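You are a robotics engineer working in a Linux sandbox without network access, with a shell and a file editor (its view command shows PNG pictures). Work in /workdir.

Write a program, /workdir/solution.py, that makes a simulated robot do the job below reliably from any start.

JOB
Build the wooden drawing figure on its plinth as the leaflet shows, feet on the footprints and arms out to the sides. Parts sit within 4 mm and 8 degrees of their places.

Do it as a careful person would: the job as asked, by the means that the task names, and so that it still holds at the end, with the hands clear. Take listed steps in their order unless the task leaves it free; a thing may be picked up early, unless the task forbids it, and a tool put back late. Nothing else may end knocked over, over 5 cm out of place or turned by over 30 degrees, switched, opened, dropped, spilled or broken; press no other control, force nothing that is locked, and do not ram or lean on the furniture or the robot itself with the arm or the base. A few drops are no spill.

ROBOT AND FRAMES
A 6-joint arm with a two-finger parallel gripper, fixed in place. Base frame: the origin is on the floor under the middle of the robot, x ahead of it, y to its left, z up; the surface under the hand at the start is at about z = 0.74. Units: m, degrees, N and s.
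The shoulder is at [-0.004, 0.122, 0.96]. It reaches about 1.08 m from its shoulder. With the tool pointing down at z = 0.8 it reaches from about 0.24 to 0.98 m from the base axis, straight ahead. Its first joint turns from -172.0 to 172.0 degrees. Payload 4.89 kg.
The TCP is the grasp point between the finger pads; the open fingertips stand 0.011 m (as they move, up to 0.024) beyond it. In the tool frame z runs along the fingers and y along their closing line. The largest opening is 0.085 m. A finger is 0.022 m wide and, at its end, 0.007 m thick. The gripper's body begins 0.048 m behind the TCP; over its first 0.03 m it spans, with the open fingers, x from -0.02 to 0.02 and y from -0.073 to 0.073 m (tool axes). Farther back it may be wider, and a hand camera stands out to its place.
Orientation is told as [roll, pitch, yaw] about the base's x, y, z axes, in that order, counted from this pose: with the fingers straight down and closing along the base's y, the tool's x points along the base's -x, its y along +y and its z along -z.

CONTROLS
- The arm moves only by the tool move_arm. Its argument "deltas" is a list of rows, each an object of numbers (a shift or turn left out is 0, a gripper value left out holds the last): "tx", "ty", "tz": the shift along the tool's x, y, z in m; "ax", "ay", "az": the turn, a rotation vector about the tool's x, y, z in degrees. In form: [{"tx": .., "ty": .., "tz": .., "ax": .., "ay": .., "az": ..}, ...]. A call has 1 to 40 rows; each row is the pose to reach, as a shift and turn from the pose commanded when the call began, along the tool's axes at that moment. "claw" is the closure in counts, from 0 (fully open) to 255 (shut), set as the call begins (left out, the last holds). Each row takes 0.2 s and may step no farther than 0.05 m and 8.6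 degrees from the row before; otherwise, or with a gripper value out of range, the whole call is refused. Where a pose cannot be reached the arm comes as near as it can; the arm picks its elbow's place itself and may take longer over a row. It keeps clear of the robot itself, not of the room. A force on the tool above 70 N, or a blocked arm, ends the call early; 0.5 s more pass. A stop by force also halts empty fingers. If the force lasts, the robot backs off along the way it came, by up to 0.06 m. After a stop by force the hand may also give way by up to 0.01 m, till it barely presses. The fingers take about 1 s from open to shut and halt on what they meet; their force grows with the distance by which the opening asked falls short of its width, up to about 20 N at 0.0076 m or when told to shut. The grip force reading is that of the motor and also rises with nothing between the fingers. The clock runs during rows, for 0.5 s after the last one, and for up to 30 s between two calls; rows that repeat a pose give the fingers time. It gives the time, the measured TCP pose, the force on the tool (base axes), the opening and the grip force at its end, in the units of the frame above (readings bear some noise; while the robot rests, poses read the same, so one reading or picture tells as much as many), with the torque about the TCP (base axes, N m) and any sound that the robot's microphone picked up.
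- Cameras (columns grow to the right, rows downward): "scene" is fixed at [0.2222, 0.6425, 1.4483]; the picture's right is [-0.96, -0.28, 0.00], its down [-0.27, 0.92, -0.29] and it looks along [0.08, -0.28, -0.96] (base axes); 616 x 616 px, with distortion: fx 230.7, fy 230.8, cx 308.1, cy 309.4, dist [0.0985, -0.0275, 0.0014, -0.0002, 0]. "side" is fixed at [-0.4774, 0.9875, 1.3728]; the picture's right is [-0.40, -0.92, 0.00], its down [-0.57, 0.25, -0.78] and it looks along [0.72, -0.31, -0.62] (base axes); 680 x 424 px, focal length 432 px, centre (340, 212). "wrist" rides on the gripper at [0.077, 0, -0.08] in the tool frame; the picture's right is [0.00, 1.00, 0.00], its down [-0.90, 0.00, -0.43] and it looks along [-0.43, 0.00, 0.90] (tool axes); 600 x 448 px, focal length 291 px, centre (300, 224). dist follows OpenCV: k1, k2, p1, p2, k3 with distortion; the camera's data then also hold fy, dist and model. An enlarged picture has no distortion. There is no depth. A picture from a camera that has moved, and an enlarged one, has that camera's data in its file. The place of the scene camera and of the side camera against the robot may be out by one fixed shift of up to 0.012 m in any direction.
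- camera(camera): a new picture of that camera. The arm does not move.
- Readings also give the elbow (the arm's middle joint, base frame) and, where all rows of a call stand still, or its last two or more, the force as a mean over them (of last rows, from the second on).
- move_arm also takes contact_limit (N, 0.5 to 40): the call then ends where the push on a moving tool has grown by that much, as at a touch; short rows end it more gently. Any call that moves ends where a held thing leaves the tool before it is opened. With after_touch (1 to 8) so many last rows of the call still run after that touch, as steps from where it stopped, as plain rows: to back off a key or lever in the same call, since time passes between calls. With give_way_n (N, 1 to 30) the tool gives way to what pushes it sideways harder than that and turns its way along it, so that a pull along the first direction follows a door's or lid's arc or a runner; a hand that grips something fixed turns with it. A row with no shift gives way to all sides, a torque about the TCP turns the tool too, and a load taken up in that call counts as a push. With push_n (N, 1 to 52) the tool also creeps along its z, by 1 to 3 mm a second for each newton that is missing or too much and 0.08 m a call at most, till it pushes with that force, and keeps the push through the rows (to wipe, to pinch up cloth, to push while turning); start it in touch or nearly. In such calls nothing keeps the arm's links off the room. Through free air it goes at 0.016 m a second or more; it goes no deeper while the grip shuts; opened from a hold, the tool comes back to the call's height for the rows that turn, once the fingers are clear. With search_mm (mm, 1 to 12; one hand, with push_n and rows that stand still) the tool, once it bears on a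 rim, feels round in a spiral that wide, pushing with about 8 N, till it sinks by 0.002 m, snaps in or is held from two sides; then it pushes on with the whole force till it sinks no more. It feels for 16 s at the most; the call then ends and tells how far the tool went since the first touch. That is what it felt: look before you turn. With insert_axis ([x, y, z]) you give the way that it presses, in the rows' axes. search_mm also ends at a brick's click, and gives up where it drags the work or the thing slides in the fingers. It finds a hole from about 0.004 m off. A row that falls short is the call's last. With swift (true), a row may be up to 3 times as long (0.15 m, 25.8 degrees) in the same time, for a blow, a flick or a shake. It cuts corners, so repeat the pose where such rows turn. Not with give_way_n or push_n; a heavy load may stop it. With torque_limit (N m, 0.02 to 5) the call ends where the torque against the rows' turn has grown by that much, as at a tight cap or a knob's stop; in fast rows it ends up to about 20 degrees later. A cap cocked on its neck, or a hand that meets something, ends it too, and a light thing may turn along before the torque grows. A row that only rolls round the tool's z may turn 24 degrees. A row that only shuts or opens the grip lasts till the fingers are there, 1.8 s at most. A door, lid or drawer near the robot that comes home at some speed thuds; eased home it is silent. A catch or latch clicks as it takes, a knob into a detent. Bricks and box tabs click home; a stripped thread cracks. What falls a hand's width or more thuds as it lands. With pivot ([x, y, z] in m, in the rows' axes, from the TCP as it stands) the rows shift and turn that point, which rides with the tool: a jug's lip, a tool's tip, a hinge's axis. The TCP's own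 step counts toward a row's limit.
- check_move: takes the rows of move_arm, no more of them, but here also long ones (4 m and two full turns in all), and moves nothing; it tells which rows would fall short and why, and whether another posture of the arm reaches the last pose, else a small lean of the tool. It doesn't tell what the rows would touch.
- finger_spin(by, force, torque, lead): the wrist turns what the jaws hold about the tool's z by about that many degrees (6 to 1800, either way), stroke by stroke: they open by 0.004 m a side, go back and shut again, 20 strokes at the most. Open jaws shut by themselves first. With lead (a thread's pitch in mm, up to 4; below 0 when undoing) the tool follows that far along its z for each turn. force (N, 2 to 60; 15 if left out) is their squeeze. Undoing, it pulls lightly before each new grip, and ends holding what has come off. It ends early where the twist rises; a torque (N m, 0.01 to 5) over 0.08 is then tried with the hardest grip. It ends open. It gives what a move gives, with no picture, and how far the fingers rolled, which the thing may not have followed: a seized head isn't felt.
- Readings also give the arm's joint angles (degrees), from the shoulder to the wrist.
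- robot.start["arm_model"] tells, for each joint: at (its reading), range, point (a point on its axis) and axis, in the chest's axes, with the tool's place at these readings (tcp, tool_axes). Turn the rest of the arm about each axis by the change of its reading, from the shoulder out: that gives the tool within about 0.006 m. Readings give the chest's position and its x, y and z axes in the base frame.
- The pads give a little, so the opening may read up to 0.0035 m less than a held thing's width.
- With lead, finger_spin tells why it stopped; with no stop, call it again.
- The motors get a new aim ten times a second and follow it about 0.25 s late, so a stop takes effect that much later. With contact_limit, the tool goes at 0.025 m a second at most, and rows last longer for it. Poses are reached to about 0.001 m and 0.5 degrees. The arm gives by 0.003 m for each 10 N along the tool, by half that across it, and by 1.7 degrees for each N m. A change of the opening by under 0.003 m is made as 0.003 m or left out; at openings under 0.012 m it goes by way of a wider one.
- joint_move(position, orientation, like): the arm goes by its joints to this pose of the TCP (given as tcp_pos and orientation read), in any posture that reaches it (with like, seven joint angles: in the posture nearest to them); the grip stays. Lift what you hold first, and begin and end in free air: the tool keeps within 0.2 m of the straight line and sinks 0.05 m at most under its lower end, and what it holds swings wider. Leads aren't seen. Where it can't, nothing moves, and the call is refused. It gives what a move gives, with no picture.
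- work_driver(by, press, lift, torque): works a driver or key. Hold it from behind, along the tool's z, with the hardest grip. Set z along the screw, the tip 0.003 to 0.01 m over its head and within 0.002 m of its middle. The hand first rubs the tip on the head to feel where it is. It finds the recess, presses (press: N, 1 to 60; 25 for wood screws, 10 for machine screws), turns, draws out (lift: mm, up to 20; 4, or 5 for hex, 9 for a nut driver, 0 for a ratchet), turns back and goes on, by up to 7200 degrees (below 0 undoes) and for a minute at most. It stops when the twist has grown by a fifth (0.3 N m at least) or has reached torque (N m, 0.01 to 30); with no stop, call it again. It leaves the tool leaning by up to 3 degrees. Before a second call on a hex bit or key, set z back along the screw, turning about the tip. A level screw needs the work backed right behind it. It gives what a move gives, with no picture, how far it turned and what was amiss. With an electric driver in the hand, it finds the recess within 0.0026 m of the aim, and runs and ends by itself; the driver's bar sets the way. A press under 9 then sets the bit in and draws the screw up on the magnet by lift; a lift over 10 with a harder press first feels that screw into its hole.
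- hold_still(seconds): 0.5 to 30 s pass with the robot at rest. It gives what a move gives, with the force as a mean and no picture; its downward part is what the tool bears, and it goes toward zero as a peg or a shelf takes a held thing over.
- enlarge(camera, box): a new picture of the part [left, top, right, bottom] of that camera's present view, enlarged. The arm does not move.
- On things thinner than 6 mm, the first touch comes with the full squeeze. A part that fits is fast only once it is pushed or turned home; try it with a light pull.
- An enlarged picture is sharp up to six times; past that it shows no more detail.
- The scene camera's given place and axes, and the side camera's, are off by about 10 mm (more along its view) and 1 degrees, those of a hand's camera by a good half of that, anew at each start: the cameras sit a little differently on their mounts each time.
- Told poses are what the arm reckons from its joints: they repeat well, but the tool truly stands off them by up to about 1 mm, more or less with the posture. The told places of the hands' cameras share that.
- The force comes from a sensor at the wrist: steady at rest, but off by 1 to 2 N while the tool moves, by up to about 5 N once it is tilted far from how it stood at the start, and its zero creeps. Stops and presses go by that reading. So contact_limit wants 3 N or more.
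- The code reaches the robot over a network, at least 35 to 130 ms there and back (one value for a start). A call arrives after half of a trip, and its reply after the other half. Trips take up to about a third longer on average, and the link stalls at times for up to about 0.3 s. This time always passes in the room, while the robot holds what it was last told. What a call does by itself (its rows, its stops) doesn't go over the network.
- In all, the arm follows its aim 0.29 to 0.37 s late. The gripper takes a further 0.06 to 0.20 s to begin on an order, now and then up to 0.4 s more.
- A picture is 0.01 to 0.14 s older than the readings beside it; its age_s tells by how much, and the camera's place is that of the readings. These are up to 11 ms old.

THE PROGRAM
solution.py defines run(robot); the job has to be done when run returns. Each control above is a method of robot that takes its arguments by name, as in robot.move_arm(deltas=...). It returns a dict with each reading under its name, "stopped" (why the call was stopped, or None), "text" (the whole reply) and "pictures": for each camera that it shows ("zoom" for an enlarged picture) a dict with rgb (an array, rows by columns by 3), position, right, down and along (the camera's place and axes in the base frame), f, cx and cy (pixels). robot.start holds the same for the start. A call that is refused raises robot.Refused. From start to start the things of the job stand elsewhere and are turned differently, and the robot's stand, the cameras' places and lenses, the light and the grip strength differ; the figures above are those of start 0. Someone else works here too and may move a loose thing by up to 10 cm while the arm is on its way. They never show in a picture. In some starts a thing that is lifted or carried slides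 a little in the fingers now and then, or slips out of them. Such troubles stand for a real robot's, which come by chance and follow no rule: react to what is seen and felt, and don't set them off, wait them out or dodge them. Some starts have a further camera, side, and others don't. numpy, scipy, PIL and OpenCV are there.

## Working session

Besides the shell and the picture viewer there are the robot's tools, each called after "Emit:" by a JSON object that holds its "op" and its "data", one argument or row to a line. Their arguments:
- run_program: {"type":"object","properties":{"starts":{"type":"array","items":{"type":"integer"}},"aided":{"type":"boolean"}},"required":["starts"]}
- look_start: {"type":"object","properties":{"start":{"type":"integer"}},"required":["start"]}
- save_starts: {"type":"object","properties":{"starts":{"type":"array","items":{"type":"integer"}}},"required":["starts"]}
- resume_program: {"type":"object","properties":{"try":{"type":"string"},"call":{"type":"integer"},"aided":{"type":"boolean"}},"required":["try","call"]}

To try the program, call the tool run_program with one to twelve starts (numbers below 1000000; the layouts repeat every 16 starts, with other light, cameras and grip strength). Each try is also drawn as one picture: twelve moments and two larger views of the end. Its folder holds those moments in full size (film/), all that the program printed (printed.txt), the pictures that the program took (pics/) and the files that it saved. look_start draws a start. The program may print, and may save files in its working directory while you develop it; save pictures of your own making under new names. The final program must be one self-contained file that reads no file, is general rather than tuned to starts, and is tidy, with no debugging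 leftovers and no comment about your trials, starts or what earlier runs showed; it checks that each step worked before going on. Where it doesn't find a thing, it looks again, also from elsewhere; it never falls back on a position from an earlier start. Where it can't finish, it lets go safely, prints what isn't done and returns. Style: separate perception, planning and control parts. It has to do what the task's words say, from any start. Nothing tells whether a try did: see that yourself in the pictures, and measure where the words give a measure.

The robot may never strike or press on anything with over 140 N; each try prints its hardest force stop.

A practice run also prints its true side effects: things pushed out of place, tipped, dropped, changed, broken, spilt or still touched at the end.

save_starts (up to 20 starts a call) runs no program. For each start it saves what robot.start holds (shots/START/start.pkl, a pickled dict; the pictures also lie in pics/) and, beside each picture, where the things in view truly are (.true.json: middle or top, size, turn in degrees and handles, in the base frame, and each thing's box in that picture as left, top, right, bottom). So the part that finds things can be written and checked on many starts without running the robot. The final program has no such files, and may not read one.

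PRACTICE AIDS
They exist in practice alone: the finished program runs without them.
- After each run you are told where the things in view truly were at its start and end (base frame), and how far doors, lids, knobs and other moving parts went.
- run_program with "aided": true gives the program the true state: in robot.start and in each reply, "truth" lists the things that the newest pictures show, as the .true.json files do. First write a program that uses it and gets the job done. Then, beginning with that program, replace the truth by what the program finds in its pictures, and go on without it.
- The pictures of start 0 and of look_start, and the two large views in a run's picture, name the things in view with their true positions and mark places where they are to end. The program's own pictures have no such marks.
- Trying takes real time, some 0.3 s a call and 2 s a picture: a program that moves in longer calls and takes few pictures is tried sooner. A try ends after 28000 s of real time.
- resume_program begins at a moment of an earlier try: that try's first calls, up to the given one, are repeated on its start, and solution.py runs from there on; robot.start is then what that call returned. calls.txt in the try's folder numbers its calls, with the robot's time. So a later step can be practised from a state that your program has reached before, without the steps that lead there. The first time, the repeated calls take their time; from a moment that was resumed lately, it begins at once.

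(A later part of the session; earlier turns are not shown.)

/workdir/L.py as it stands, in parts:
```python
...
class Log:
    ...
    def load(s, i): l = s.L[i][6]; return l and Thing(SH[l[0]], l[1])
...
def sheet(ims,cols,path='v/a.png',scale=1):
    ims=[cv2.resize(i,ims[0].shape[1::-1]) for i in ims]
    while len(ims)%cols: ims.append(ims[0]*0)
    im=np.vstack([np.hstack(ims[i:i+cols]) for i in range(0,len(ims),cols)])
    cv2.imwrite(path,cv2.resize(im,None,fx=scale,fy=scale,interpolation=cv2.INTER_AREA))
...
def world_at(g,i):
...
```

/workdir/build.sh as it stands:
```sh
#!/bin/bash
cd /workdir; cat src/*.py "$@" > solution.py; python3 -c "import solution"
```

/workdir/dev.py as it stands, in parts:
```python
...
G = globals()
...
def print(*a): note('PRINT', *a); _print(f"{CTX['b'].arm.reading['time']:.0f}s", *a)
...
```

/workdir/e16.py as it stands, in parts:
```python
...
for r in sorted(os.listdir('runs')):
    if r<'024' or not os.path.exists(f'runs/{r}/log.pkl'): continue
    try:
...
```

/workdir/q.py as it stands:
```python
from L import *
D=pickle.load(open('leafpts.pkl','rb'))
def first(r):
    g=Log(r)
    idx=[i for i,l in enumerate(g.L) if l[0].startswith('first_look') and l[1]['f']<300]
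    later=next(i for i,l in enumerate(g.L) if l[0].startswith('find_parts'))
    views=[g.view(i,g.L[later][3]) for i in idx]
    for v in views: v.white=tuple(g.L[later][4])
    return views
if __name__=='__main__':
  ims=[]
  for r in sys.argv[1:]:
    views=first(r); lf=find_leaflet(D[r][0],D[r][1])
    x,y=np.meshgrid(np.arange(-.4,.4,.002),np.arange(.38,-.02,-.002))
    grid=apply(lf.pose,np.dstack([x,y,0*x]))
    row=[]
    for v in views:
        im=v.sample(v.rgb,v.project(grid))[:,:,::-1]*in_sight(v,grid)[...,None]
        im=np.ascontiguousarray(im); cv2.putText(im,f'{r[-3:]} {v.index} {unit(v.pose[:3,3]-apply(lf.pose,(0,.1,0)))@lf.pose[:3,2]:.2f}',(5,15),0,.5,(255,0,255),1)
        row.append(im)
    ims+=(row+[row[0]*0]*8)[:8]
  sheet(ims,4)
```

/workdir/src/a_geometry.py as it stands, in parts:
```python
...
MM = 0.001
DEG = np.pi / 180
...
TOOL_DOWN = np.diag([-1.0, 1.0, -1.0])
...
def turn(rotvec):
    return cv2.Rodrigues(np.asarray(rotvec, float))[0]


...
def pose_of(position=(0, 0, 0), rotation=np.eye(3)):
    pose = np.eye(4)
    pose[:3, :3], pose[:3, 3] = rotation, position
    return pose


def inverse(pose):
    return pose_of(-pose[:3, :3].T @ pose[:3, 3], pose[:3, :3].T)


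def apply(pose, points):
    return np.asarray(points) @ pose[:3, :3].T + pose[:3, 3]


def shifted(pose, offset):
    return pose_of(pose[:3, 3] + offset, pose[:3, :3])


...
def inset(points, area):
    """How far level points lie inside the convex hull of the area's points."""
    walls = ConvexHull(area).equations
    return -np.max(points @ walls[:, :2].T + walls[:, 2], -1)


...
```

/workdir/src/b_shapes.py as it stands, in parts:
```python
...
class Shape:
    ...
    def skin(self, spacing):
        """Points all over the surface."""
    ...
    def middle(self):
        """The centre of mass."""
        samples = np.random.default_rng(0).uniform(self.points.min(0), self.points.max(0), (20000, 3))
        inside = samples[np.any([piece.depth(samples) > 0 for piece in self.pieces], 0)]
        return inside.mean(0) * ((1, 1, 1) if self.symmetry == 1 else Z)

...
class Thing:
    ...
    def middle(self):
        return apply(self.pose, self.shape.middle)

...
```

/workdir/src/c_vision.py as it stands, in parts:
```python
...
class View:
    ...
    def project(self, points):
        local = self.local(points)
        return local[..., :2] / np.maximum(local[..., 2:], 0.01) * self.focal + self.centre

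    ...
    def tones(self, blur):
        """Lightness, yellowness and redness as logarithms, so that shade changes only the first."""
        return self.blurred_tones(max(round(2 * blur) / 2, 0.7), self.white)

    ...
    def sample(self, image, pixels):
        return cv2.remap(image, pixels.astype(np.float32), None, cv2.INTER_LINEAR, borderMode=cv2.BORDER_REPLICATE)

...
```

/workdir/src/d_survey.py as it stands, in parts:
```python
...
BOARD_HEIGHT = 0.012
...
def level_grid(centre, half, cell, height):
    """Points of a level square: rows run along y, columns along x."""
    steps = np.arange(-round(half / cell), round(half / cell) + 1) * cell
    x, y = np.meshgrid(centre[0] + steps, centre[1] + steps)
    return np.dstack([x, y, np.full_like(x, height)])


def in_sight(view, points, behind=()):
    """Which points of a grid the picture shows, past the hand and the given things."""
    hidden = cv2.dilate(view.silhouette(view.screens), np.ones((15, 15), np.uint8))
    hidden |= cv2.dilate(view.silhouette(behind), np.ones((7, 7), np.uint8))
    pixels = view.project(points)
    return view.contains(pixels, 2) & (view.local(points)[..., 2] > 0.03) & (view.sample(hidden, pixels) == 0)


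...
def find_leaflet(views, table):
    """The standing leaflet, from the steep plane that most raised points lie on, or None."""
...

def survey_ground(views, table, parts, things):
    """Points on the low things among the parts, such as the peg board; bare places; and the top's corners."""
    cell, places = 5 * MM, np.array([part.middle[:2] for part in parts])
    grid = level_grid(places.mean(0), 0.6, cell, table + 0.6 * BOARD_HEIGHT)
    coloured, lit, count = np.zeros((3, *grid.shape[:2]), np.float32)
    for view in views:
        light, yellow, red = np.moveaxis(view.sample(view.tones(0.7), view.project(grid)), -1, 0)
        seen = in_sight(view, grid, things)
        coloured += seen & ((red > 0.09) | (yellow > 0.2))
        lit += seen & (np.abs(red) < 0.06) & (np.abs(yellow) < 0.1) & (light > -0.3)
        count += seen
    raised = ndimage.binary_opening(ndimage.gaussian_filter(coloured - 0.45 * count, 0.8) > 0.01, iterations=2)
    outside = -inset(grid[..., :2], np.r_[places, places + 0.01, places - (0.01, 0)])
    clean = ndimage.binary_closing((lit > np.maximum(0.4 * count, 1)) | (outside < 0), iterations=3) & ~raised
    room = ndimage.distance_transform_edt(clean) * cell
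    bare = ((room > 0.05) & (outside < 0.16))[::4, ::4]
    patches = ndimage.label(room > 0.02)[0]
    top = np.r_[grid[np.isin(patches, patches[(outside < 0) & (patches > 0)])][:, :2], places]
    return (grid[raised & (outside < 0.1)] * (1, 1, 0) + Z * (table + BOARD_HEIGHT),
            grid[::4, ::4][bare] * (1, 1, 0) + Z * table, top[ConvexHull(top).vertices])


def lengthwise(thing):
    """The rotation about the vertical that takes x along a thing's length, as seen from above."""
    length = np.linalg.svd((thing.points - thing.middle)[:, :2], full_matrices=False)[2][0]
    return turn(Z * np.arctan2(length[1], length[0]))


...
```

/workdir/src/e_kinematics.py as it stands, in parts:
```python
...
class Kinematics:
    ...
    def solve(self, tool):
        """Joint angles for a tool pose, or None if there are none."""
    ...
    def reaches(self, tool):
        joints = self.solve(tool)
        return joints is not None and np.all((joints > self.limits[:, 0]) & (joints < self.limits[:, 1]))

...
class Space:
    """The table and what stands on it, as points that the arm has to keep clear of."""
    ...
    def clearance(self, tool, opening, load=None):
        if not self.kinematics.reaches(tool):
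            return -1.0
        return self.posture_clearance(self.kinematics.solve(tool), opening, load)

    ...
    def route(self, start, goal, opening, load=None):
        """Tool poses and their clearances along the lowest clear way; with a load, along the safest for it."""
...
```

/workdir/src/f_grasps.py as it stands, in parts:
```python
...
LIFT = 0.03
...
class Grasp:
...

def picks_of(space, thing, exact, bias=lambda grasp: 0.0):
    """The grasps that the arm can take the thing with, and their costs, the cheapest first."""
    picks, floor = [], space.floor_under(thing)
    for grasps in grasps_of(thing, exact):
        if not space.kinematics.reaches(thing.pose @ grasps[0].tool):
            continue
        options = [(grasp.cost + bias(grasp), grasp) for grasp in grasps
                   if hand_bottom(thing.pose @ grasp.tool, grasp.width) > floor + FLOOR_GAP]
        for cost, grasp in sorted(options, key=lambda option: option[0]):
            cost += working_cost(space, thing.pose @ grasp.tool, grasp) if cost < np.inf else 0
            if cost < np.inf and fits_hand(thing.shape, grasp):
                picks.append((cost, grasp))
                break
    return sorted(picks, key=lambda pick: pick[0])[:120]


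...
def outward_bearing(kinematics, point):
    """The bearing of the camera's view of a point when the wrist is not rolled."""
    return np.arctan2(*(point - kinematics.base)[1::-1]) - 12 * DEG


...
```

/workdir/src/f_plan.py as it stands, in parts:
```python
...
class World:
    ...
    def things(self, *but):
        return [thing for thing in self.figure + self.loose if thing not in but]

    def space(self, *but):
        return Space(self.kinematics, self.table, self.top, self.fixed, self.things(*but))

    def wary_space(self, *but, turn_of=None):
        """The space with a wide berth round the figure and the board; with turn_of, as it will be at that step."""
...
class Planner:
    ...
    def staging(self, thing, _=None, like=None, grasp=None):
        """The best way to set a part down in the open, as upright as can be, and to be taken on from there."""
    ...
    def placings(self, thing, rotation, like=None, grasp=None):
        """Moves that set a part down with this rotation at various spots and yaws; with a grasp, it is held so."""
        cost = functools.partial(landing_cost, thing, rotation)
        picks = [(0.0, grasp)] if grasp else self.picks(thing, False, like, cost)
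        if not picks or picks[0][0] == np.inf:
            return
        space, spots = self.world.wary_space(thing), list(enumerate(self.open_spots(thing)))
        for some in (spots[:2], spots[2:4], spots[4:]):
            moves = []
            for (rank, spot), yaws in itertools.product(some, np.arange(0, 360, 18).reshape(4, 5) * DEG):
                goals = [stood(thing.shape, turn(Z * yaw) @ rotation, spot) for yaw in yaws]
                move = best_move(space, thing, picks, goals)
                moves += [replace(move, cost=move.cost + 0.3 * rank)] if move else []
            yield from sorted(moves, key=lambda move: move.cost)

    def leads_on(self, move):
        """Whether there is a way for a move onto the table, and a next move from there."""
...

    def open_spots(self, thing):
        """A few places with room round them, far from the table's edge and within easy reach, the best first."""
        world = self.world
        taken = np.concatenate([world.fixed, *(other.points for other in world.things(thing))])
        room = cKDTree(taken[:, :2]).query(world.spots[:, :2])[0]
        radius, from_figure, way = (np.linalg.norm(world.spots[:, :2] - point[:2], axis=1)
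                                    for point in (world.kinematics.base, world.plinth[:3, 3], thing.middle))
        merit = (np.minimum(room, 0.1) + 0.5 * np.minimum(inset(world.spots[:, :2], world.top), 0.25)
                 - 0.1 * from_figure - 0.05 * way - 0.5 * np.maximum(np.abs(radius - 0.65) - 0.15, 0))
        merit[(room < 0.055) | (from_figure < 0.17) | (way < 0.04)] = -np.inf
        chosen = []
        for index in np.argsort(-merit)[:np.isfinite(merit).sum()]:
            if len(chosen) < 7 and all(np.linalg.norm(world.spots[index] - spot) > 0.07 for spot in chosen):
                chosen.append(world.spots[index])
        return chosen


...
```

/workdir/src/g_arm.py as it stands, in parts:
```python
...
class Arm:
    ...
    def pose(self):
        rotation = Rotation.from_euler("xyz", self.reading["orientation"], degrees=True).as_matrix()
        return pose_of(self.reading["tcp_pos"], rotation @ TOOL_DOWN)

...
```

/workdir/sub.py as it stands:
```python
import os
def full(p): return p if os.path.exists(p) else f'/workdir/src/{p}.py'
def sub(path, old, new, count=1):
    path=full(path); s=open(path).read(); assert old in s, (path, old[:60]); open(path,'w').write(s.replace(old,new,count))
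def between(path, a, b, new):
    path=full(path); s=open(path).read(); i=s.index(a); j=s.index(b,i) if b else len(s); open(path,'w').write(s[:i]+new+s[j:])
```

View /workdir/v/a.png

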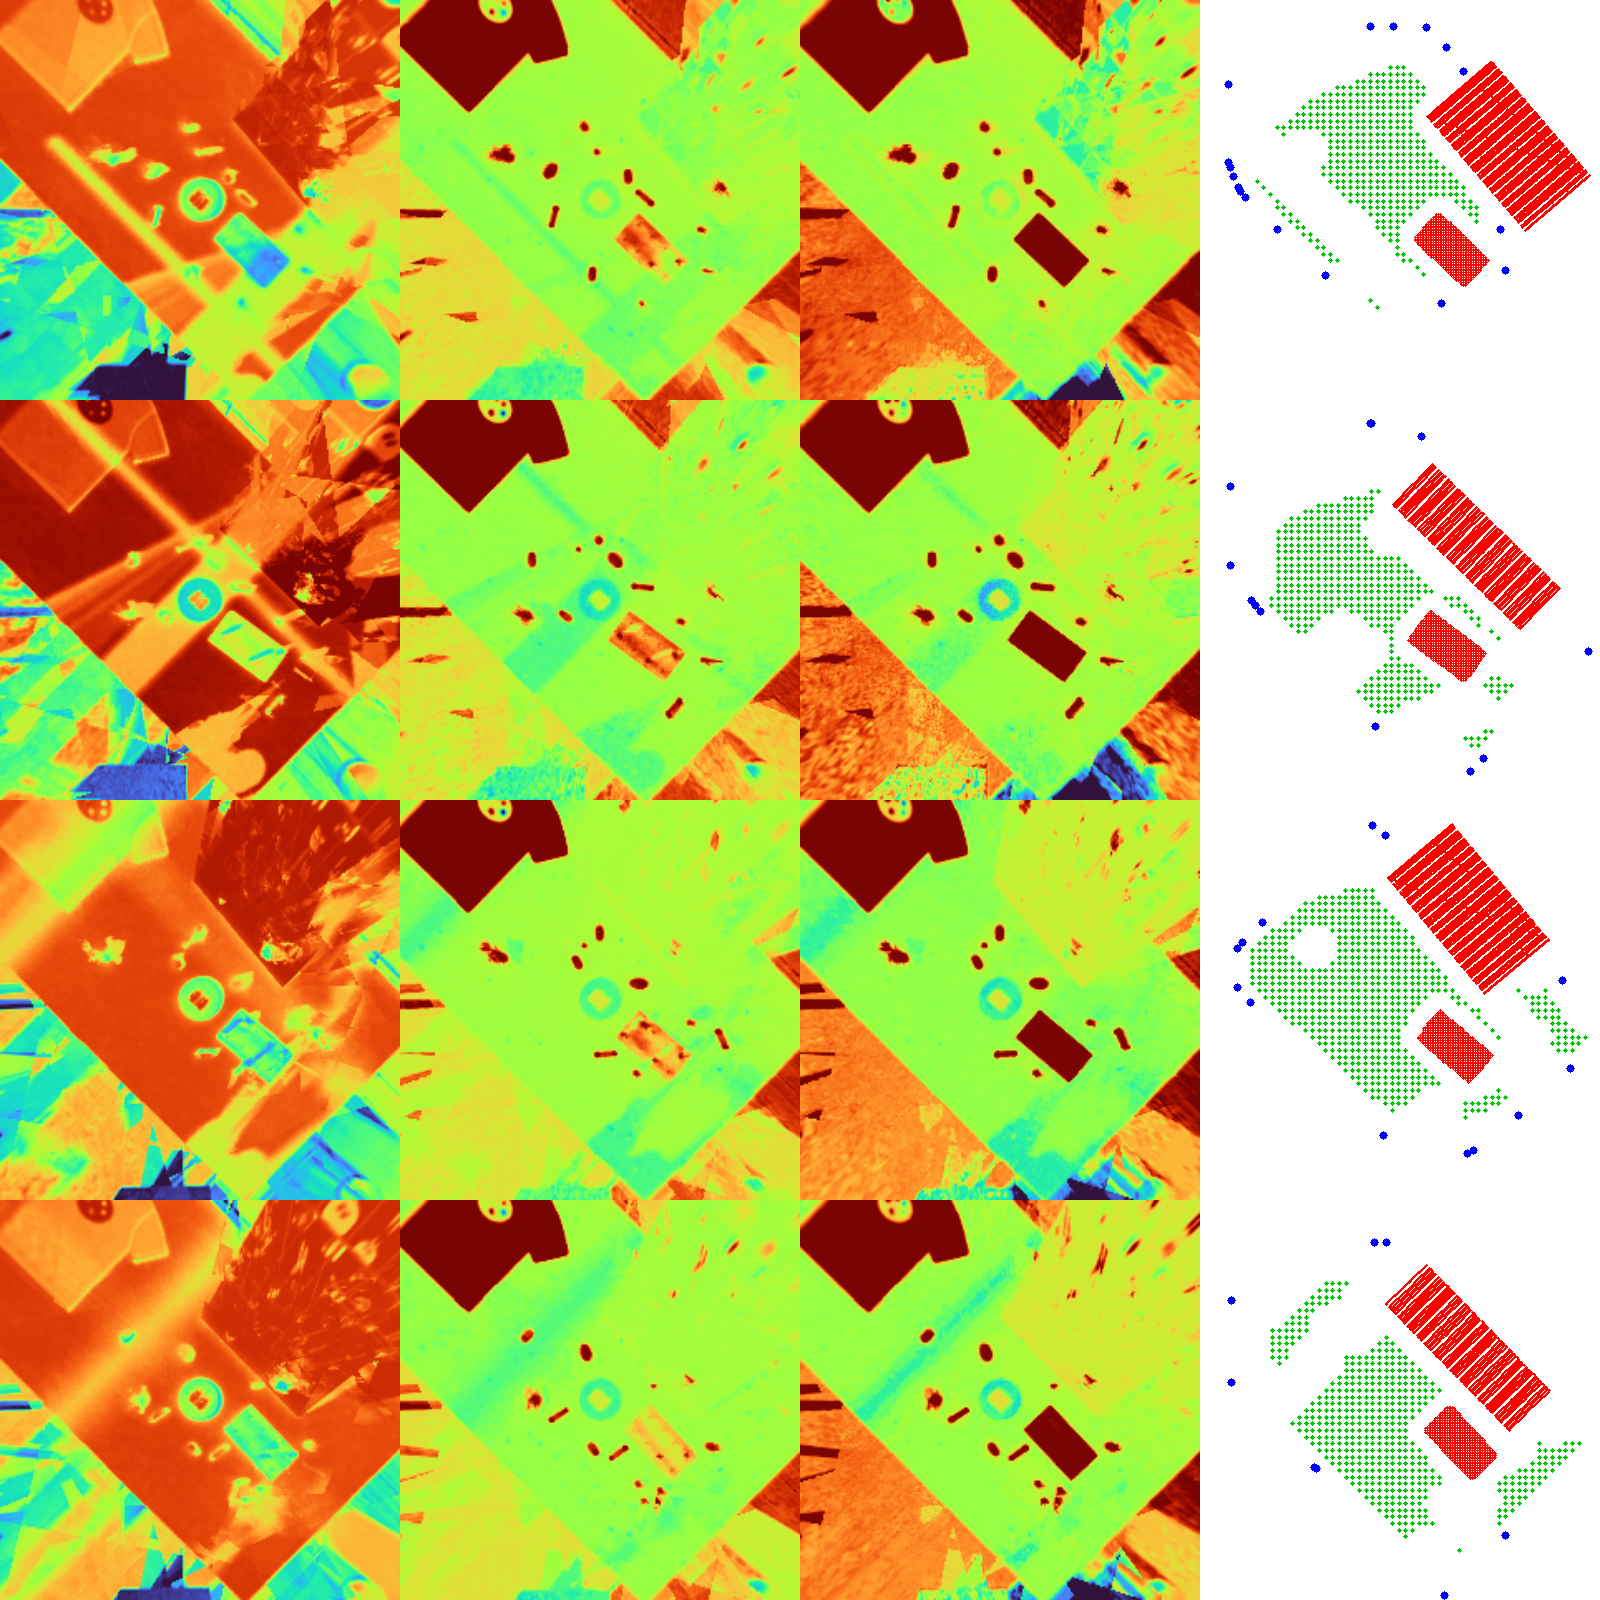

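```bash
cd /workdir && cp -r src old/v31 && python3 - <<'E'
s=open('src/d_survey.py').read()
a=s.index('def survey_ground'); b=s.index('def lengthwise')
s=s[:a]+'''def survey_ground(views, table, parts, things):
    """Points on the low things among the parts, such as the peg board; bare places; and the top's corners."""
    cell, places = 5 * MM, np.array([part.middle[:2] for part in parts])
    grid = level_grid(places.mean(0), 0.6, cell, table + 0.6 * BOARD_HEIGHT)
    coloured, lit, shaded, count = np.zeros((4, *grid.shape[:2]), np.float32)
    for view in views:
        light, yellow, red = np.moveaxis(view.sample(view.tones(0.7), view.project(grid)), -1, 0)
        seen = in_sight(view, grid, things)
        coloured += seen & ((red > 0.09) | (yellow > 0.2))
        lit += seen & (np.abs(red) < 0.06) & (np.abs(yellow) < 0.1) & (light > -0.3)
        shaded += seen & (np.abs(red + 0.025) < 0.06) & (np.abs(yellow + 0.05) < 0.1) & (np.abs(light + 0.65) < 0.35)
        count += seen
    raised = ndimage.binary_opening(ndimage.gaussian_filter(coloured - 0.45 * count, 0.8) > 0.01, iterations=2)
    outside, most = -inset(grid[..., :2], np.r_[places, places + 0.01, places - (0.01, 0)]), np.maximum(0.4 * count, 1)
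    plain = ndimage.binary_closing((lit + shaded > most) | (outside < 0), iterations=3) & ~raised
    patches = ndimage.label(ndimage.distance_transform_edt(plain) * cell > 0.02)[0]
    top = np.r_[grid[np.isin(patches, patches[(outside < 0) & (patches > 0)]) & (lit > most)][:, :2], places]
    room = np.minimum(ndimage.distance_transform_edt(plain) * cell, inset(grid[..., :2], top) + 0.02)
    bare = ((room > 0.05) & (outside < 0.16))[::4, ::4]
    return (grid[raised & (outside < 0.1)] * (1, 1, 0) + Z * (table + BOARD_HEIGHT),
            grid[::4, ::4][bare] * (1, 1, 0) + Z * table, top[ConvexHull(top).vertices])


'''+s[b:]
open('src/d_survey.py','w').write(s)
E
cat > q2.py <<'E'
from q import *
import os,warnings; warnings.simplefilter('ignore')
ims=[]; G={}
runs=[r for r in sorted(os.listdir('runs')) if r>='034' and r[:3]!='036' and os.path.exists(f'runs/{r}/log.pkl')]
for r in runs:
    views=first(r); g=Log(r); table=g.misc['table']
    k=next(i for i,l in enumerate(g.L) if 'take' in l[0]); T=g.things(k)
    lf=find_leaflet(views,table)
    low,spots,top=survey_ground(views,table,T,T+[lf])
    G[r]=(np.r_[apply(lf.pose,lf.shape.skin(8*MM)),low],spots,top)
    c=T[0].pose[:3,3]
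    grid=level_grid(c,.7,5*MM,table)
    S=np.array([v.sample(v.rgb,v.project(grid)) for v in views]).astype(float); S[~np.array([in_sight(v,grid) for v in views])]=np.nan
    im=np.ascontiguousarray(np.nan_to_num(np.nanmedian(S,0))[::-1,:,::-1].astype(np.uint8))
    px=lambda q:np.round(np.c_[140+(q[:,0]-c[0])*200,140-(q[:,1]-c[1])*200]).astype(np.int32)
    for q in px(spots): cv2.circle(im,tuple(q.tolist()),1,(0,160,0),-1)
    cv2.polylines(im,[px(top)],True,(255,0,0),1); cv2.polylines(im,[px(g.misc['top'])],True,(0,0,255),1)
    cv2.putText(im,r[-3:]+f' {len(g.misc["spots"])}>{len(spots)}',(3,275),0,.5,(255,0,255),1)
    ims.append(im)
pickle.dump(G,open('ground.pkl','wb'))
sheet(ims,7)
E
python3 q2.py
```

```text
(no output)
```

View /workdir/v/a.png

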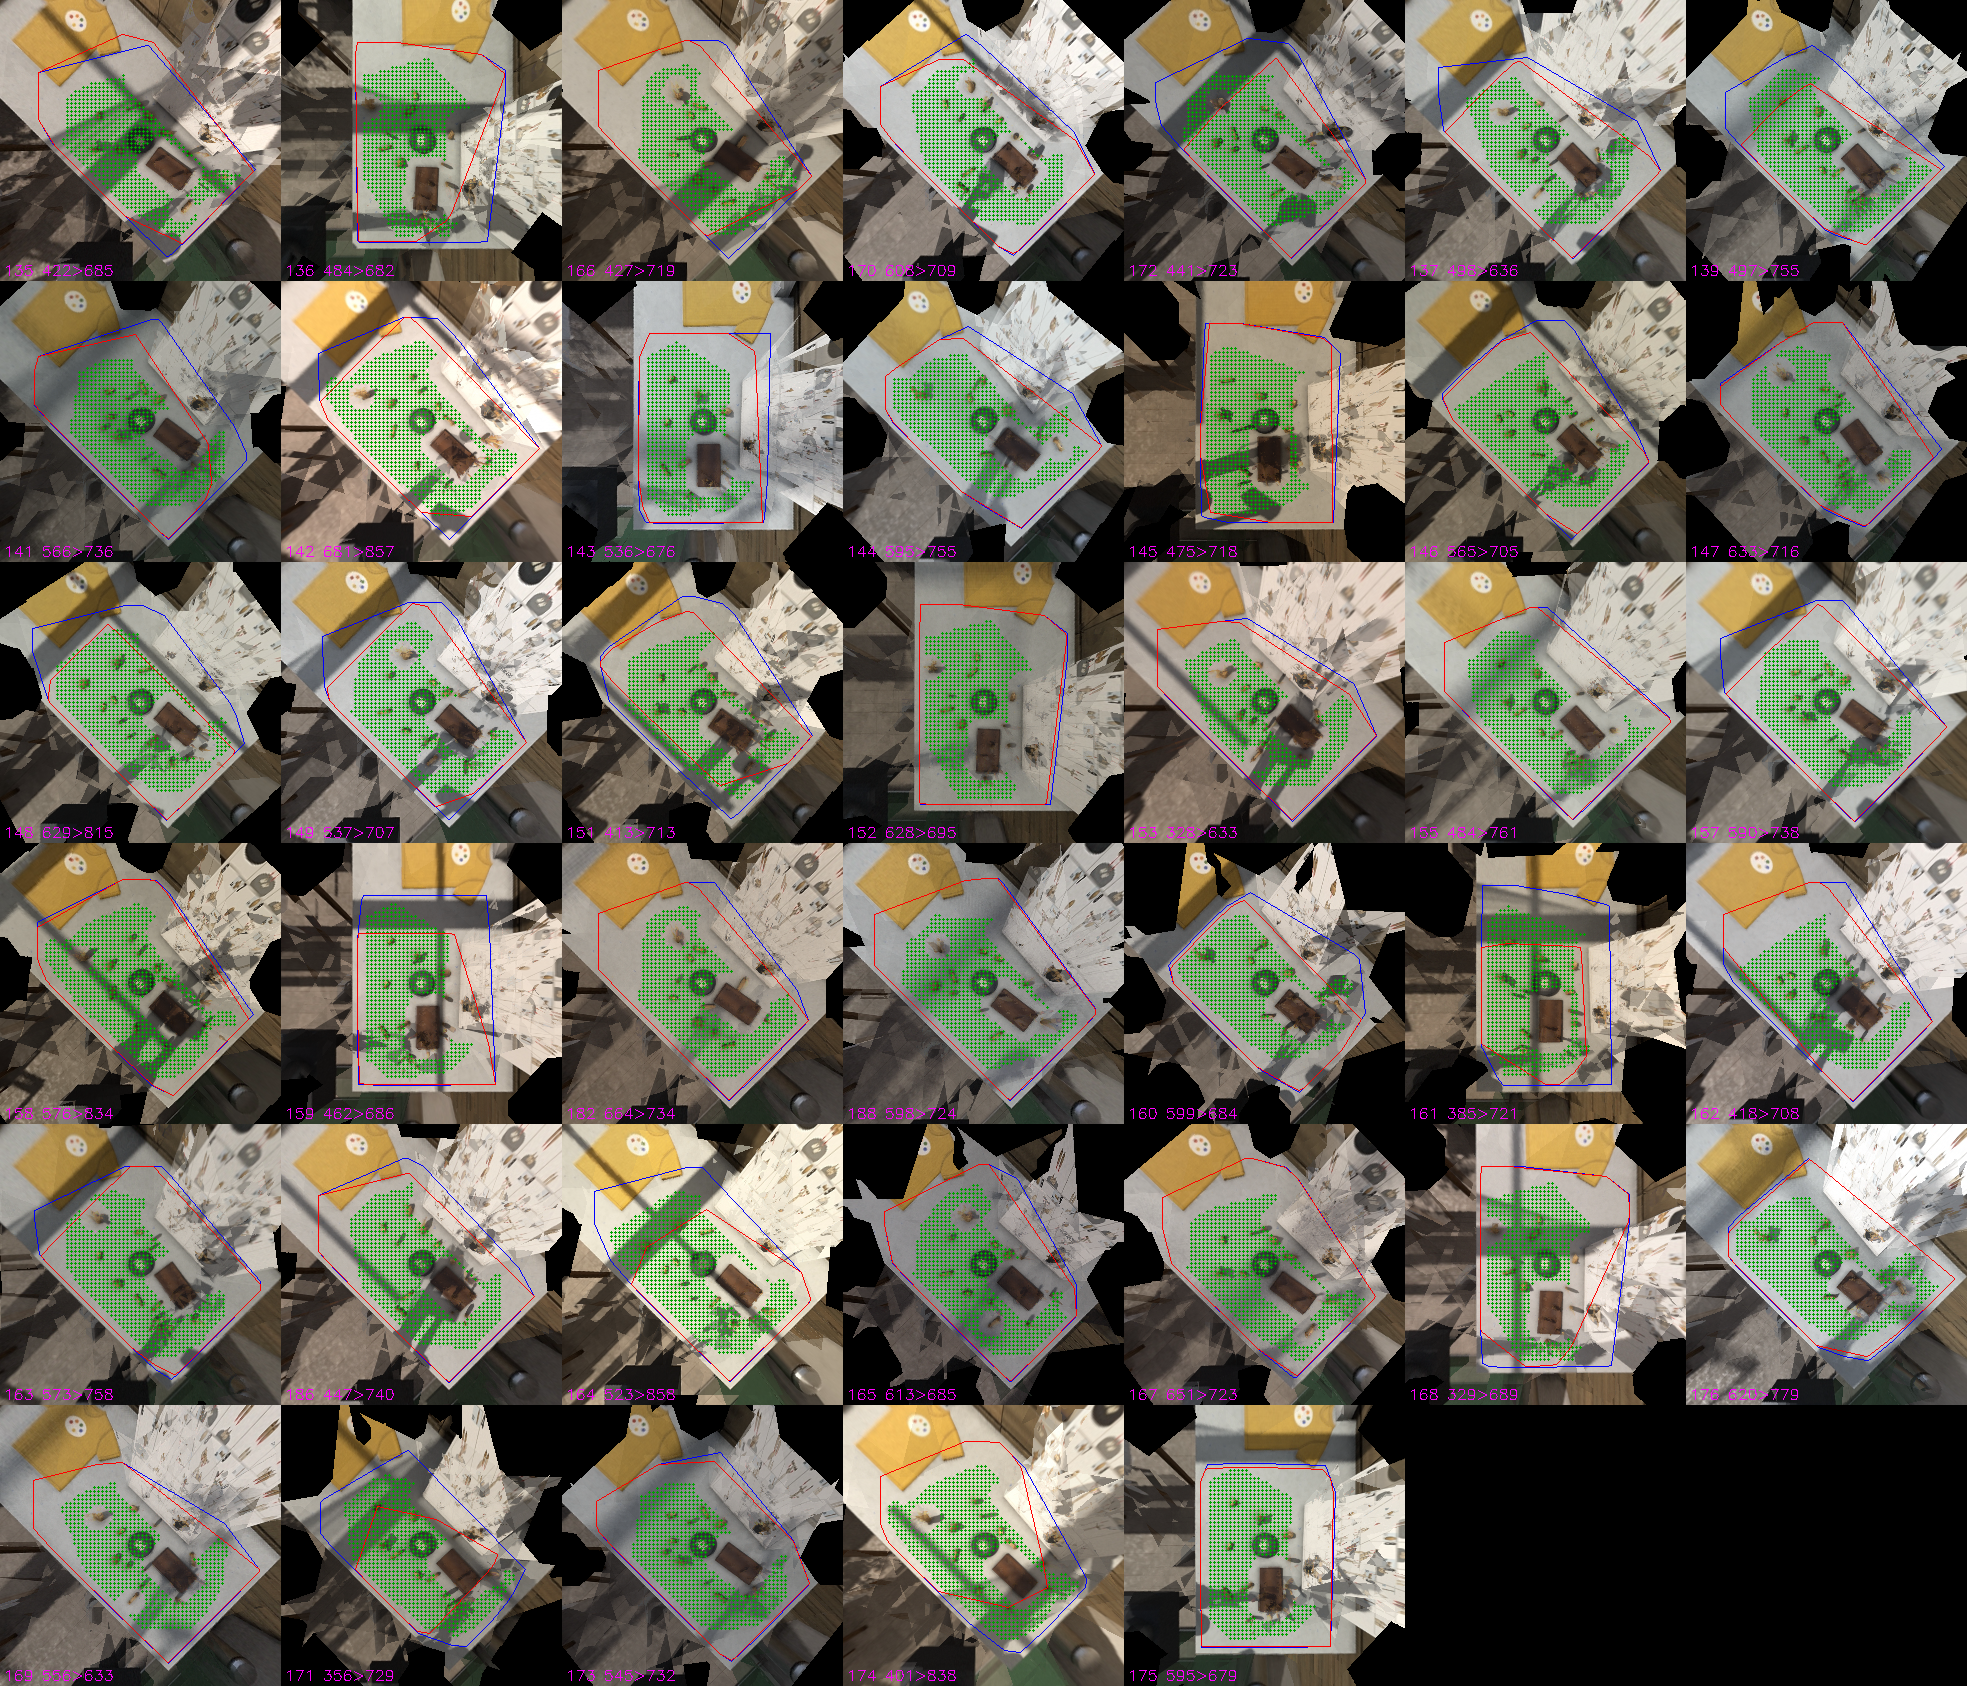

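```bash
cd /workdir && python3 - <<'E'
from sub import *
sub('f_plan','''        space, spots = self.world.wary_space(thing), list(enumerate(self.open_spots(thing)))
        for some in (spots[:2], spots[2:4], spots[4:]):
''','''        space = self.world.wary_space(thing)
        spots = list(enumerate(self.open_spots(thing, space)))
        for some in (spots[:2], spots[2:4], spots[4:7], spots[7:]):
''')
sub('f_plan','''    def open_spots(self, thing):
        """A few places with room round them, far from the table's edge and within easy reach, the best first."""
''','''    def open_spots(self, thing, space):
        """A few places with room round them, far from the table's edge and within easy reach, the best first."""
''')
sub('f_plan','''        for index in np.argsort(-merit)[:np.isfinite(merit).sum()]:
            if len(chosen) < 7 and all(np.linalg.norm(world.spots[index] - spot) > 0.07 for spot in chosen):
                chosen.append(world.spots[index])
        return chosen
''','''        for spot in world.spots[np.argsort(-merit)[:np.isfinite(merit).sum()]]:
            if len(chosen) < 10 and all(np.linalg.norm(spot - other) > 0.07 for other in chosen):
                chosen += [spot] * open_from_above(space, spot)
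        return chosen
''')
sub('f_grasps','''def picks_of(''','''def open_from_above(space, spot):
    """Whether the hand can come down over a place on the table, upright or leaning away from the robot."""
    outward = turn(Z * outward_bearing(space.kinematics, spot))
    rotations = (outward @ turn(Y * -lean * DEG) @ turn(Z * roll * DEG) @ TOOL_DOWN
                 for lean in (0, 20) for roll in (0, 90, -90))
    return any(space.clearance(pose_of(spot + Z * 0.06, rotation), 0.03) > Space.TIGHT for rotation in rotations)


def picks_of(''')
E
cat > e17.py <<'E'
import sys
from L import *
old={}; exec(compile(''.join(open(f).read() for f in sorted(glob.glob('/workdir/old/v31/*.py'))),'old','exec'),old)
G=pickle.load(open('ground.pkl','rb'))
for r in list(G)[int(sys.argv[1])::2]:
    g=Log(r); out=[]; tt=0
    for i,l in enumerate(g.L):
        if not l[0].startswith('check_grasp/fit_on') or l[6][0] in ('shin','foot'): continue
        w=world_at(g,i); w.fixed,w.spots,w.top=G[r]
        ld=g.load(i); held=Thing(ld.shape,l[2]@ld.pose); grasp=Grasp(inverse(ld.pose),l[5],0)
        p=Planner(w); t=time.time(); m=p.staging(held,grasp=grasp); tt=max(tt,time.time()-t)
        out.append(ld.shape.name[:2]+(':NONE' if m is None else '' if p.leads_on(m) else ':dead')+(f'{inset(m.goal[:2,3],w.top)*100:.0f}' if m else ''))
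    print(r,' '.join(out),'%.1fs'%tt,flush=True)
E
(python3 e17.py 0 > /tmp/a0 & python3 e17.py 1 > /tmp/a1; wait); cat /tmp/a0 /tmp/a1
```

```text
Still running in the background as job /tmp/bash_jobs.1000/605cb236c759 (pid 16131).
```

```bash
cat /tmp/bash_jobs.1000/605cb236c759/stdout /tmp/bash_jobs.1000/605cb236c759/stderr
```

```text
034_start135 th30 th30 pe30 ch25 he25 up22 up27 fo23 fo18 4.5s
034_start166 th25 th25 pe17 ch28 he20 up22 up23 fo24 fo20 fo24 4.9s
034_start172 th17 th17 pe17 ch17 he17 up19 up18 fo20 fo18 3.3s
035_start139 th30 th30 pe29 ch26 he19 up21 up19 fo22 fo22 2.8s
035_start142 th34 th23 pe31 ch24 he31 up24 up23 fo19 fo24 3.9s
037_start144 th26 th26 pe26 ch26 he19 up17 up27 fo26 fo19 4.4s
037_start146 th26 th26 pe26 ch26 he19 up19 up19 fo26 fo25 4.3s
037_start148 th24 th24 pe24 ch27 he25 up20 up23 fo23 fo26 4.1s
038_start151 th32 th32 pe32 ch25 he25 up25 up21 fo20 fo20 fo20 3.8s
038_start153 th23 th23 pe21 ch24 he18 up21 up20 fo24 fo20 4.8s
039_start157 th26 th26 pe26 ch26 he24 up16 up25 fo24 fo23 4.8s
039_start159 th21 th21 pe21 ch25 he21 up22 up18 fo19 fo19 5.6s
039_start188 th17 th17 pe17 ch17 he17 up19 up20 fo:dead19 fo18 3.1s
040_start161 th20 th20 pe25 ch25 he20 up20 up20 fo20 fo20 3.4s
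040_start163 th25 th25 pe25 ch25 he18 up16 up22 up23 fo23 fo25 fo24 5.4s
041_start164 th23 th23 pe24 ch27 he20 up19 up22 fo23 fo21 3.3s
041_start167 th32 th32 pe32 ch25 he25 up20 up28 fo18 fo18 4.1s
041_start176 th26 th26 pe26 ch26 he19 up21 up23 fo26 fo19 4.6s
042_start171 th28 th28 pe27 ch26 he19 up21 up23 fo26 fo22 4.4s
042_start174 th28 th28 pe29 ch26 he31 up17 up23 fo19 3.9s
034_start136 th20 th20 pe20 ch20 he20 up21 up18 up22 fo24 fo20 6.0s
034_start170 th29 th29 pe28 ch28 he21 he21 up22 up21 fo25 fo19 4.8s
035_start137 th23 th23 pe21 ch24 he18 up19 up22 up22 fo24 fo20 4.8s
035_start141 th25 th28 pe28 ch28 he24 up16 up20 up25 fo24 fo23 3.0s
035_start143 th23 th23 pe23 ch25 he21 up21 up16 up26 fo19 fo25 5.2s
037_start145 th20 th20 pe27 ch27 he20 up20 up20 fo19 fo20 3.6s
037_start147 th25 th25 pe25 ch25 he18 up18 up21 up16 up23 up27 fo25 fo23 4.4s
038_start149 th16 th20 pe20 ch20 he25 up18 up20 up23 fo25 fo21 5.4s
038_start152 th20 th20 pe20 ch20 he20 up21 up21 fo20 fo20 3.5s
038_start155 th30 th30 pe30 ch26 he19 up20 up21 fo22 fo24 fo22 4.0s
039_start158 th17 th27 pe29 ch26 he31 up21 up23 fo19 fo19 4.6s
039_start182 th18 th18 pe18 ch24 he24 up26 up20 up22 up20 up24 fo24 fo24 4.9s
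040_start160 th25 th25 pe25 ch25 he25 up20 up19 3.0s
040_start162 th25 th25 pe25 ch25 he25 up27 up27 fo25 fo21 fo25 4.4s
040_start186 th25 th32 pe28 ch28 he21 up23 up19 fo25 fo19 5.4s
041_start165 th20 th20 pe20 ch20 he25 up20 up20 up23 fo25 fo21 3.9s
041_start168 th20 th20 pe20 ch20 he20 up21 up22 fo24 fo20 5.1s
042_start169 th23 th23 pe21 ch24 he18 up20 up22 fo24 fo20 4.5s
042_start173 th25 th28 pe28 ch28 he24 up18 up23 fo24 fo23 3.6s
042_start175 th25 th25 pe25 ch25 he21 up22 up20 up17 up21 fo21 fo19 4.6s
```

```bash
cd /workdir && cat > q2.py <<'E'
from L import *
G=pickle.load(open('ground.pkl','rb'))
r='039_start188'; g=Log(r)
i=[i for i,l in enumerate(g.L) if l[0].startswith('check_grasp/fit_on') and l[6][0]=='forearm'][0]; l=g.L[i]
w=world_at(g,i); w.fixed,w.spots,w.top=G[r]
print([s.name for s in w.open_steps], [t.shape.name for t in w.loose])
ld=g.load(i); held=Thing(ld.shape,l[2]@ld.pose); grasp=Grasp(inverse(ld.pose),l[5],0)
p=Planner(w)
for move in itertools.islice(p.placings(held,np.eye(3),None,grasp),8):
    start, end = (shifted(pose @ grasp.tool, Z * LIFT) for pose in (move.thing.pose, move.goal))
    try: w.space(held).route(start,end,grasp.width,ld); ok='route'
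    except NoWay as e: ok=str(e)
    print(move.goal[:3,3],ok,w.kinematics.reaches(start),w.kinematics.solve(start),p.leads_on(move))
E
python3 q2.py
```

```text
['right forearm', 'left forearm'] ['forearm']
[0.06 0.81 0.74] a pose is out of reach False None False
[0.06 0.81 0.74] a pose is out of reach False None False
[0.06 0.81 0.74] a pose is out of reach False None False
[0.18 0.65 0.74] a pose is out of reach False None False
[0.18 0.65 0.74] a pose is out of reach False None False
[0.18 0.65 0.74] a pose is out of reach False None False
[0.18 0.65 0.74] a pose is out of reach False None False
[0.06 0.89 0.74] a pose is out of reach False None False
```

```bash
cd /workdir; awk 'length>120{print FILENAME": "FNR}' src/*.py; ./build.sh dev.py
```

```text
(no output)
```

Emit:
{"op": "run_program", "data": {
  "starts": [190,177,178,179,198]
}}

```text
start 190: the program ran to its end; ended at 820 s after 425 calls; force stops 0; side effects: none; picture: runs/043_start190/film.png
truly, at the start (base frame, m): wooden foot middle [0.179, 0.417, 0.757], turned -6.0 degrees; wooden foot middle [0.285, 0.71, 0.757], turned 3.0 degrees; wooden shin middle [0.519, 0.428, 0.775], turned 159.0 degrees; wooden shin middle [0.327, 0.329, 0.775], turned 139.0 degrees; wooden thigh middle [0.191, 0.783, 0.779], turned -174.0 degrees; wooden thigh middle [0.502, 0.551, 0.779], turned -113.0 degrees; wooden pelvis middle [0.053, 0.726, 0.767], turned 55.0 degrees; wooden chest middle [-0.072, 0.764, 0.779], turned -145.0 degrees; wooden head middle [0.154, 0.856, 0.76], turned -143.0 degrees; wooden upper arm middle [0.062, 0.589, 0.753], turned -105.0 degrees; wooden upper arm middle [0.336, 0.645, 0.753], turned 140.0 degrees; wooden forearm middle [0.354,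 0.45, 0.787], turned -43.0 degrees; wooden forearm middle [0.434, 0.457, 0.787], turned -43.0 degrees; peg board middle [0.356, 0.489, 0.751], turned -43.0 degrees
truly, at the end (base frame, m): wooden foot middle [0.189, 0.649, 0.777], turned -46.0 degrees; wooden foot middle [0.211, 0.627, 0.777], turned -44.0 degrees; wooden shin middle [0.217, 0.634, 0.818], turned -52.0 degrees; wooden shin middle [0.196, 0.656, 0.818], turned -87.0 degrees; wooden thigh middle [0.218, 0.634, 0.882], turned 34.0 degrees; wooden thigh middle [0.196, 0.656, 0.882], turned 52.0 degrees; wooden pelvis middle [0.207, 0.645, 0.938], turned -46.0 degrees; wooden chest middle [0.207, 0.645, 0.993], turned 135.0 degrees; wooden head middle [0.207, 0.645, 1.042], turned -173.0 degrees; wooden upper arm middle [0.164, 0.689, 1.002], turned 134.0 degrees; wooden upper arm middle [0.251, 0.602, 1.002], turned -45.0 degrees; wooden forearm middle [0.272, 0.581, 1.036], turned -45.0 degrees; wooden forearm middle [0.143, 0.711, 1.036], turned -47.0 degrees; figure plinth middle [0.201, 0.64, 0.755], turned -45.0 degrees; peg board middle [0.356, 0.489, 0.751], turned -43.0 degrees
820s The figure is built.

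start 177: the program ran to its end; ended at 788 s after 415 calls; force stops 0; side effects: none; picture: runs/043_start177/film.png
truly, at the start (base frame, m): wooden foot middle [0.713, 0.417, 0.757], turned 109.0 degrees; wooden foot middle [0.737, 0.546, 0.757], turned 167.0 degrees; wooden shin middle [0.432, 0.407, 0.775], turned -39.0 degrees; wooden shin middle [0.475, 0.149, 0.775], turned -59.0 degrees; wooden thigh middle [0.713, 0.325, 0.779], turned -107.0 degrees; wooden thigh middle [0.489, 0.423, 0.779], turned 122.0 degrees; wooden pelvis middle [0.569, 0.583, 0.767], turned -26.0 degrees; wooden chest middle [0.379, 0.486, 0.779], turned 125.0 degrees; wooden head middle [0.731, 0.263, 0.76], turned -99.0 degrees; wooden upper arm middle [0.409, 0.66, 0.753], turned -171.0 degrees; wooden upper arm middle [0.498, 0.211, 0.753], turned -38.0 degrees; wooden forearm middle [0.588, 0.249, 0.787], turned -90.0 degrees; wooden forearm middle [0.647, 0.195, 0.787], turned -90.0 degrees; peg board middle [0.618, 0.275, 0.751], turned -90.0 degrees
truly, at the end (base frame, m): wooden foot middle [0.592, 0.445, 0.777], turned -89.0 degrees; wooden foot middle [0.592, 0.475, 0.777], turned -90.0 degrees; wooden shin middle [0.603, 0.445, 0.818], turned -100.0 degrees; wooden shin middle [0.602, 0.475, 0.818], turned -14.0 degrees; wooden thigh middle [0.603, 0.445, 0.882], turned -166.0 degrees; wooden thigh middle [0.603, 0.476, 0.882], turned -117.0 degrees; wooden pelvis middle [0.603, 0.46, 0.938], turned -90.0 degrees; wooden chest middle [0.603, 0.46, 0.993], turned -90.0 degrees; wooden head middle [0.603, 0.46, 1.042], turned -40.0 degrees; wooden upper arm middle [0.603, 0.398, 1.002], turned -89.0 degrees; wooden upper arm middle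 [0.602, 0.521, 1.002], turned 92.0 degrees; wooden forearm middle [0.602, 0.552, 1.036], turned 90.0 degrees; wooden forearm middle [0.604, 0.368, 1.036], turned 90.0 degrees; peg board middle [0.618, 0.275, 0.751], turned -90.0 degrees
788s The figure is built.

start 178: the program ran to its end; ended at 823 s after 438 calls; force stops 0; side effects: none; picture: runs/043_start178/film.png
truly, at the start (base frame, m): wooden foot middle [0.041, 0.722, 0.757], turned 25.0 degrees; wooden foot middle [0.096, 0.747, 0.757], turned 64.0 degrees; wooden shin middle [0.372, 0.806, 0.775], turned 144.0 degrees; wooden shin middle [0.447, 0.433, 0.775], turned -38.0 degrees; wooden thigh middle [0.53, 0.609, 0.779], turned -170.0 degrees; wooden thigh middle [0.395, 0.732, 0.779], turned 119.0 degrees; wooden pelvis middle [0.094, 0.646, 0.767], turned -162.0 degrees; wooden chest middle [0.252, 0.865, 0.779], turned 96.0 degrees; wooden head middle [0.387, 0.503, 0.76], turned 23.0 degrees; wooden upper arm middle [0.472, 0.704, 0.753], turned 29.0 degrees; wooden upper arm middle [0.233, 0.54, 0.753], turned 172.0 degrees; wooden forearm middle [0.435, 0.547, 0.787], turned -45.0 degrees; wooden forearm middle [0.515, 0.552, 0.787], turned -45.0 degrees; peg board middle [0.438, 0.586, 0.751], turned -45.0 degrees
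truly, at the end (base frame, m): wooden foot middle [0.281, 0.698, 0.777], turned -45.0 degrees; wooden foot middle [0.26, 0.72, 0.777], turned -46.0 degrees; wooden shin middle [0.288, 0.705, 0.818], turned 129.0 degrees; wooden shin middle [0.267, 0.727, 0.818], turned 122.0 degrees; wooden thigh middle [0.267, 0.726, 0.882], turned 26.0 degrees; wooden thigh middle [0.288, 0.705, 0.882], turned 89.0 degrees; wooden pelvis middle [0.277, 0.715, 0.938], turned -46.0 degrees; wooden chest middle [0.277, 0.715, 0.993], turned 137.0 degrees; wooden head middle [0.277, 0.715, 1.042], turned -81.0 degrees; wooden upper arm middle [0.321, 0.673, 1.002], turned -44.0 degrees; wooden upper arm middle [0.232, 0.758, 1.002], turned 134.0 degrees; wooden forearm middle [0.343, 0.652, 1.036], turned 135.0 degrees; wooden forearm middle [0.211, 0.78, 1.036], turned -46.0 degrees
617s The left upper arm has slid in the fingers.
823s The figure is built.

start 179: the program ran to its end; ended at 809 s after 432 calls; force stops 0; side effects: none; picture: runs/043_start179/film.png
truly, at the start (base frame, m): wooden foot middle [0.122, 0.868, 0.757], turned 88.0 degrees; wooden foot middle [-0.072, 0.751, 0.757], turned 177.0 degrees; wooden shin middle [0.18, 0.785, 0.775], turned 0.0 degrees; wooden shin middle [0.193, 0.832, 0.775], turned 141.0 degrees; wooden thigh middle [0.228, 0.402, 0.779], turned -126.0 degrees; wooden thigh middle [0.205, 0.438, 0.779], turned -64.0 degrees; wooden pelvis middle [0.018, 0.613, 0.767], turned -36.0 degrees; wooden chest middle [-0.08, 0.924, 0.779], turned 148.0 degrees; wooden head middle [0.391, 0.443, 0.76], turned 88.0 degrees; wooden upper arm middle [0.211, 0.502, 0.753], turned -136.0 degrees; wooden upper arm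 middle [0.123, 0.532, 0.753], turned -56.0 degrees; wooden forearm middle [0.294, 0.568, 0.787], turned -53.0 degrees; wooden forearm middle [0.373, 0.561, 0.787], turned -53.0 degrees
truly, at the end (base frame, m): wooden foot middle [0.14, 0.699, 0.777], turned -46.0 degrees; wooden foot middle [0.119, 0.72, 0.777], turned -45.0 degrees; wooden shin middle [0.147, 0.706, 0.818], turned -75.0 degrees; wooden shin middle [0.126, 0.727, 0.818], turned 171.0 degrees; wooden thigh middle [0.147, 0.706, 0.882], turned -171.0 degrees; wooden thigh middle [0.126, 0.727, 0.882], turned -51.0 degrees; wooden pelvis middle [0.137, 0.716, 0.938], turned 134.0 degrees; wooden chest middle [0.137, 0.716, 0.993], turned -45.0 degrees; wooden head middle [0.137, 0.716, 1.042], turned 12.0 degrees; wooden upper arm middle [0.094, 0.76, 1.002], turned 133.0 degrees; wooden upper arm middle [0.181, 0.672, 1.002], turned -45.0 degrees; wooden forearm middle [0.202, 0.651, 1.036], turned -45.0 degrees; wooden forearm middle [0.074, 0.782, 1.036], turned 135.0 degrees
809s The figure is built.

start 198: the program ran to its end; ended at 1299 s after 680 calls; force stops 0; side effects: none; picture: runs/043_start198/film.png
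truly, at the start (base frame, m): wooden foot middle [0.175, 0.869, 0.757], turned 42.0 degrees; wooden foot middle [0.092, 0.672, 0.757], turned 81.0 degrees; wooden shin middle [0.259, 0.63, 0.749], turned 103.0 degrees; wooden shin middle [0.547, 0.561, 0.775], turned 149.0 degrees; wooden thigh middle [0.113, 0.753, 0.779], turned -121.0 degrees; wooden thigh middle [0.43, 0.742, 0.751], turned -47.0 degrees; wooden pelvis middle [0.216, 0.552, 0.767], turned -47.0 degrees; wooden chest middle [0.112, 0.961, 0.779], turned -66.0 degrees; wooden head middle [0.294, 0.502, 0.76], turned 140.0 degrees; wooden upper arm middle [0.221, 0.912, 0.753], turned 160.0 degrees; wooden upper arm middle [0.366, 0.438, 0.753], turned -165.0 degrees; wooden forearm middle [0.411, 0.603, 0.787], turned -35.0 degrees; wooden forearm middle [0.489, 0.622, 0.787], turned -35.0 degrees; figure plinth middle [0.237, 0.746, 0.755], turned -45.0 degrees
truly, at the end (base frame, m): wooden foot middle [0.225, 0.755, 0.777], turned -46.0 degrees; wooden foot middle [0.246, 0.734, 0.777], turned -45.0 degrees; wooden shin middle [0.253, 0.741, 0.818], turned 154.0 degrees; wooden shin middle [0.232, 0.762, 0.818], turned -77.0 degrees; wooden thigh middle [0.232, 0.762, 0.882], turned -151.0 degrees; wooden thigh middle [0.253, 0.741, 0.882], turned 79.0 degrees; wooden pelvis middle [0.243, 0.751, 0.938], turned -45.0 degrees; wooden chest middle [0.244, 0.751, 0.993], turned 134.0 degrees; wooden head middle [0.243, 0.751, 1.042], turned 111.0 degrees; wooden upper arm middle [0.287, 0.707, 1.002], turned -45.0 degrees; wooden upper arm middle [0.201, 0.796, 1.002], turned 133.0 degrees; wooden forearm middle [0.308, 0.686, 1.036], turned -45.0 degrees; wooden forearm middle [0.18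, 0.818, 1.036], turned -45.0 degrees
169s Trouble: the upper arm is not where it was.
331s The left foot has slid in the fingers.
594s Trouble: the thigh slipped out of the fingers.
721s Trouble: the thigh slipped out of the fingers.
1102s The left upper arm has slid in the fingers.
1298s The figure is built.
```

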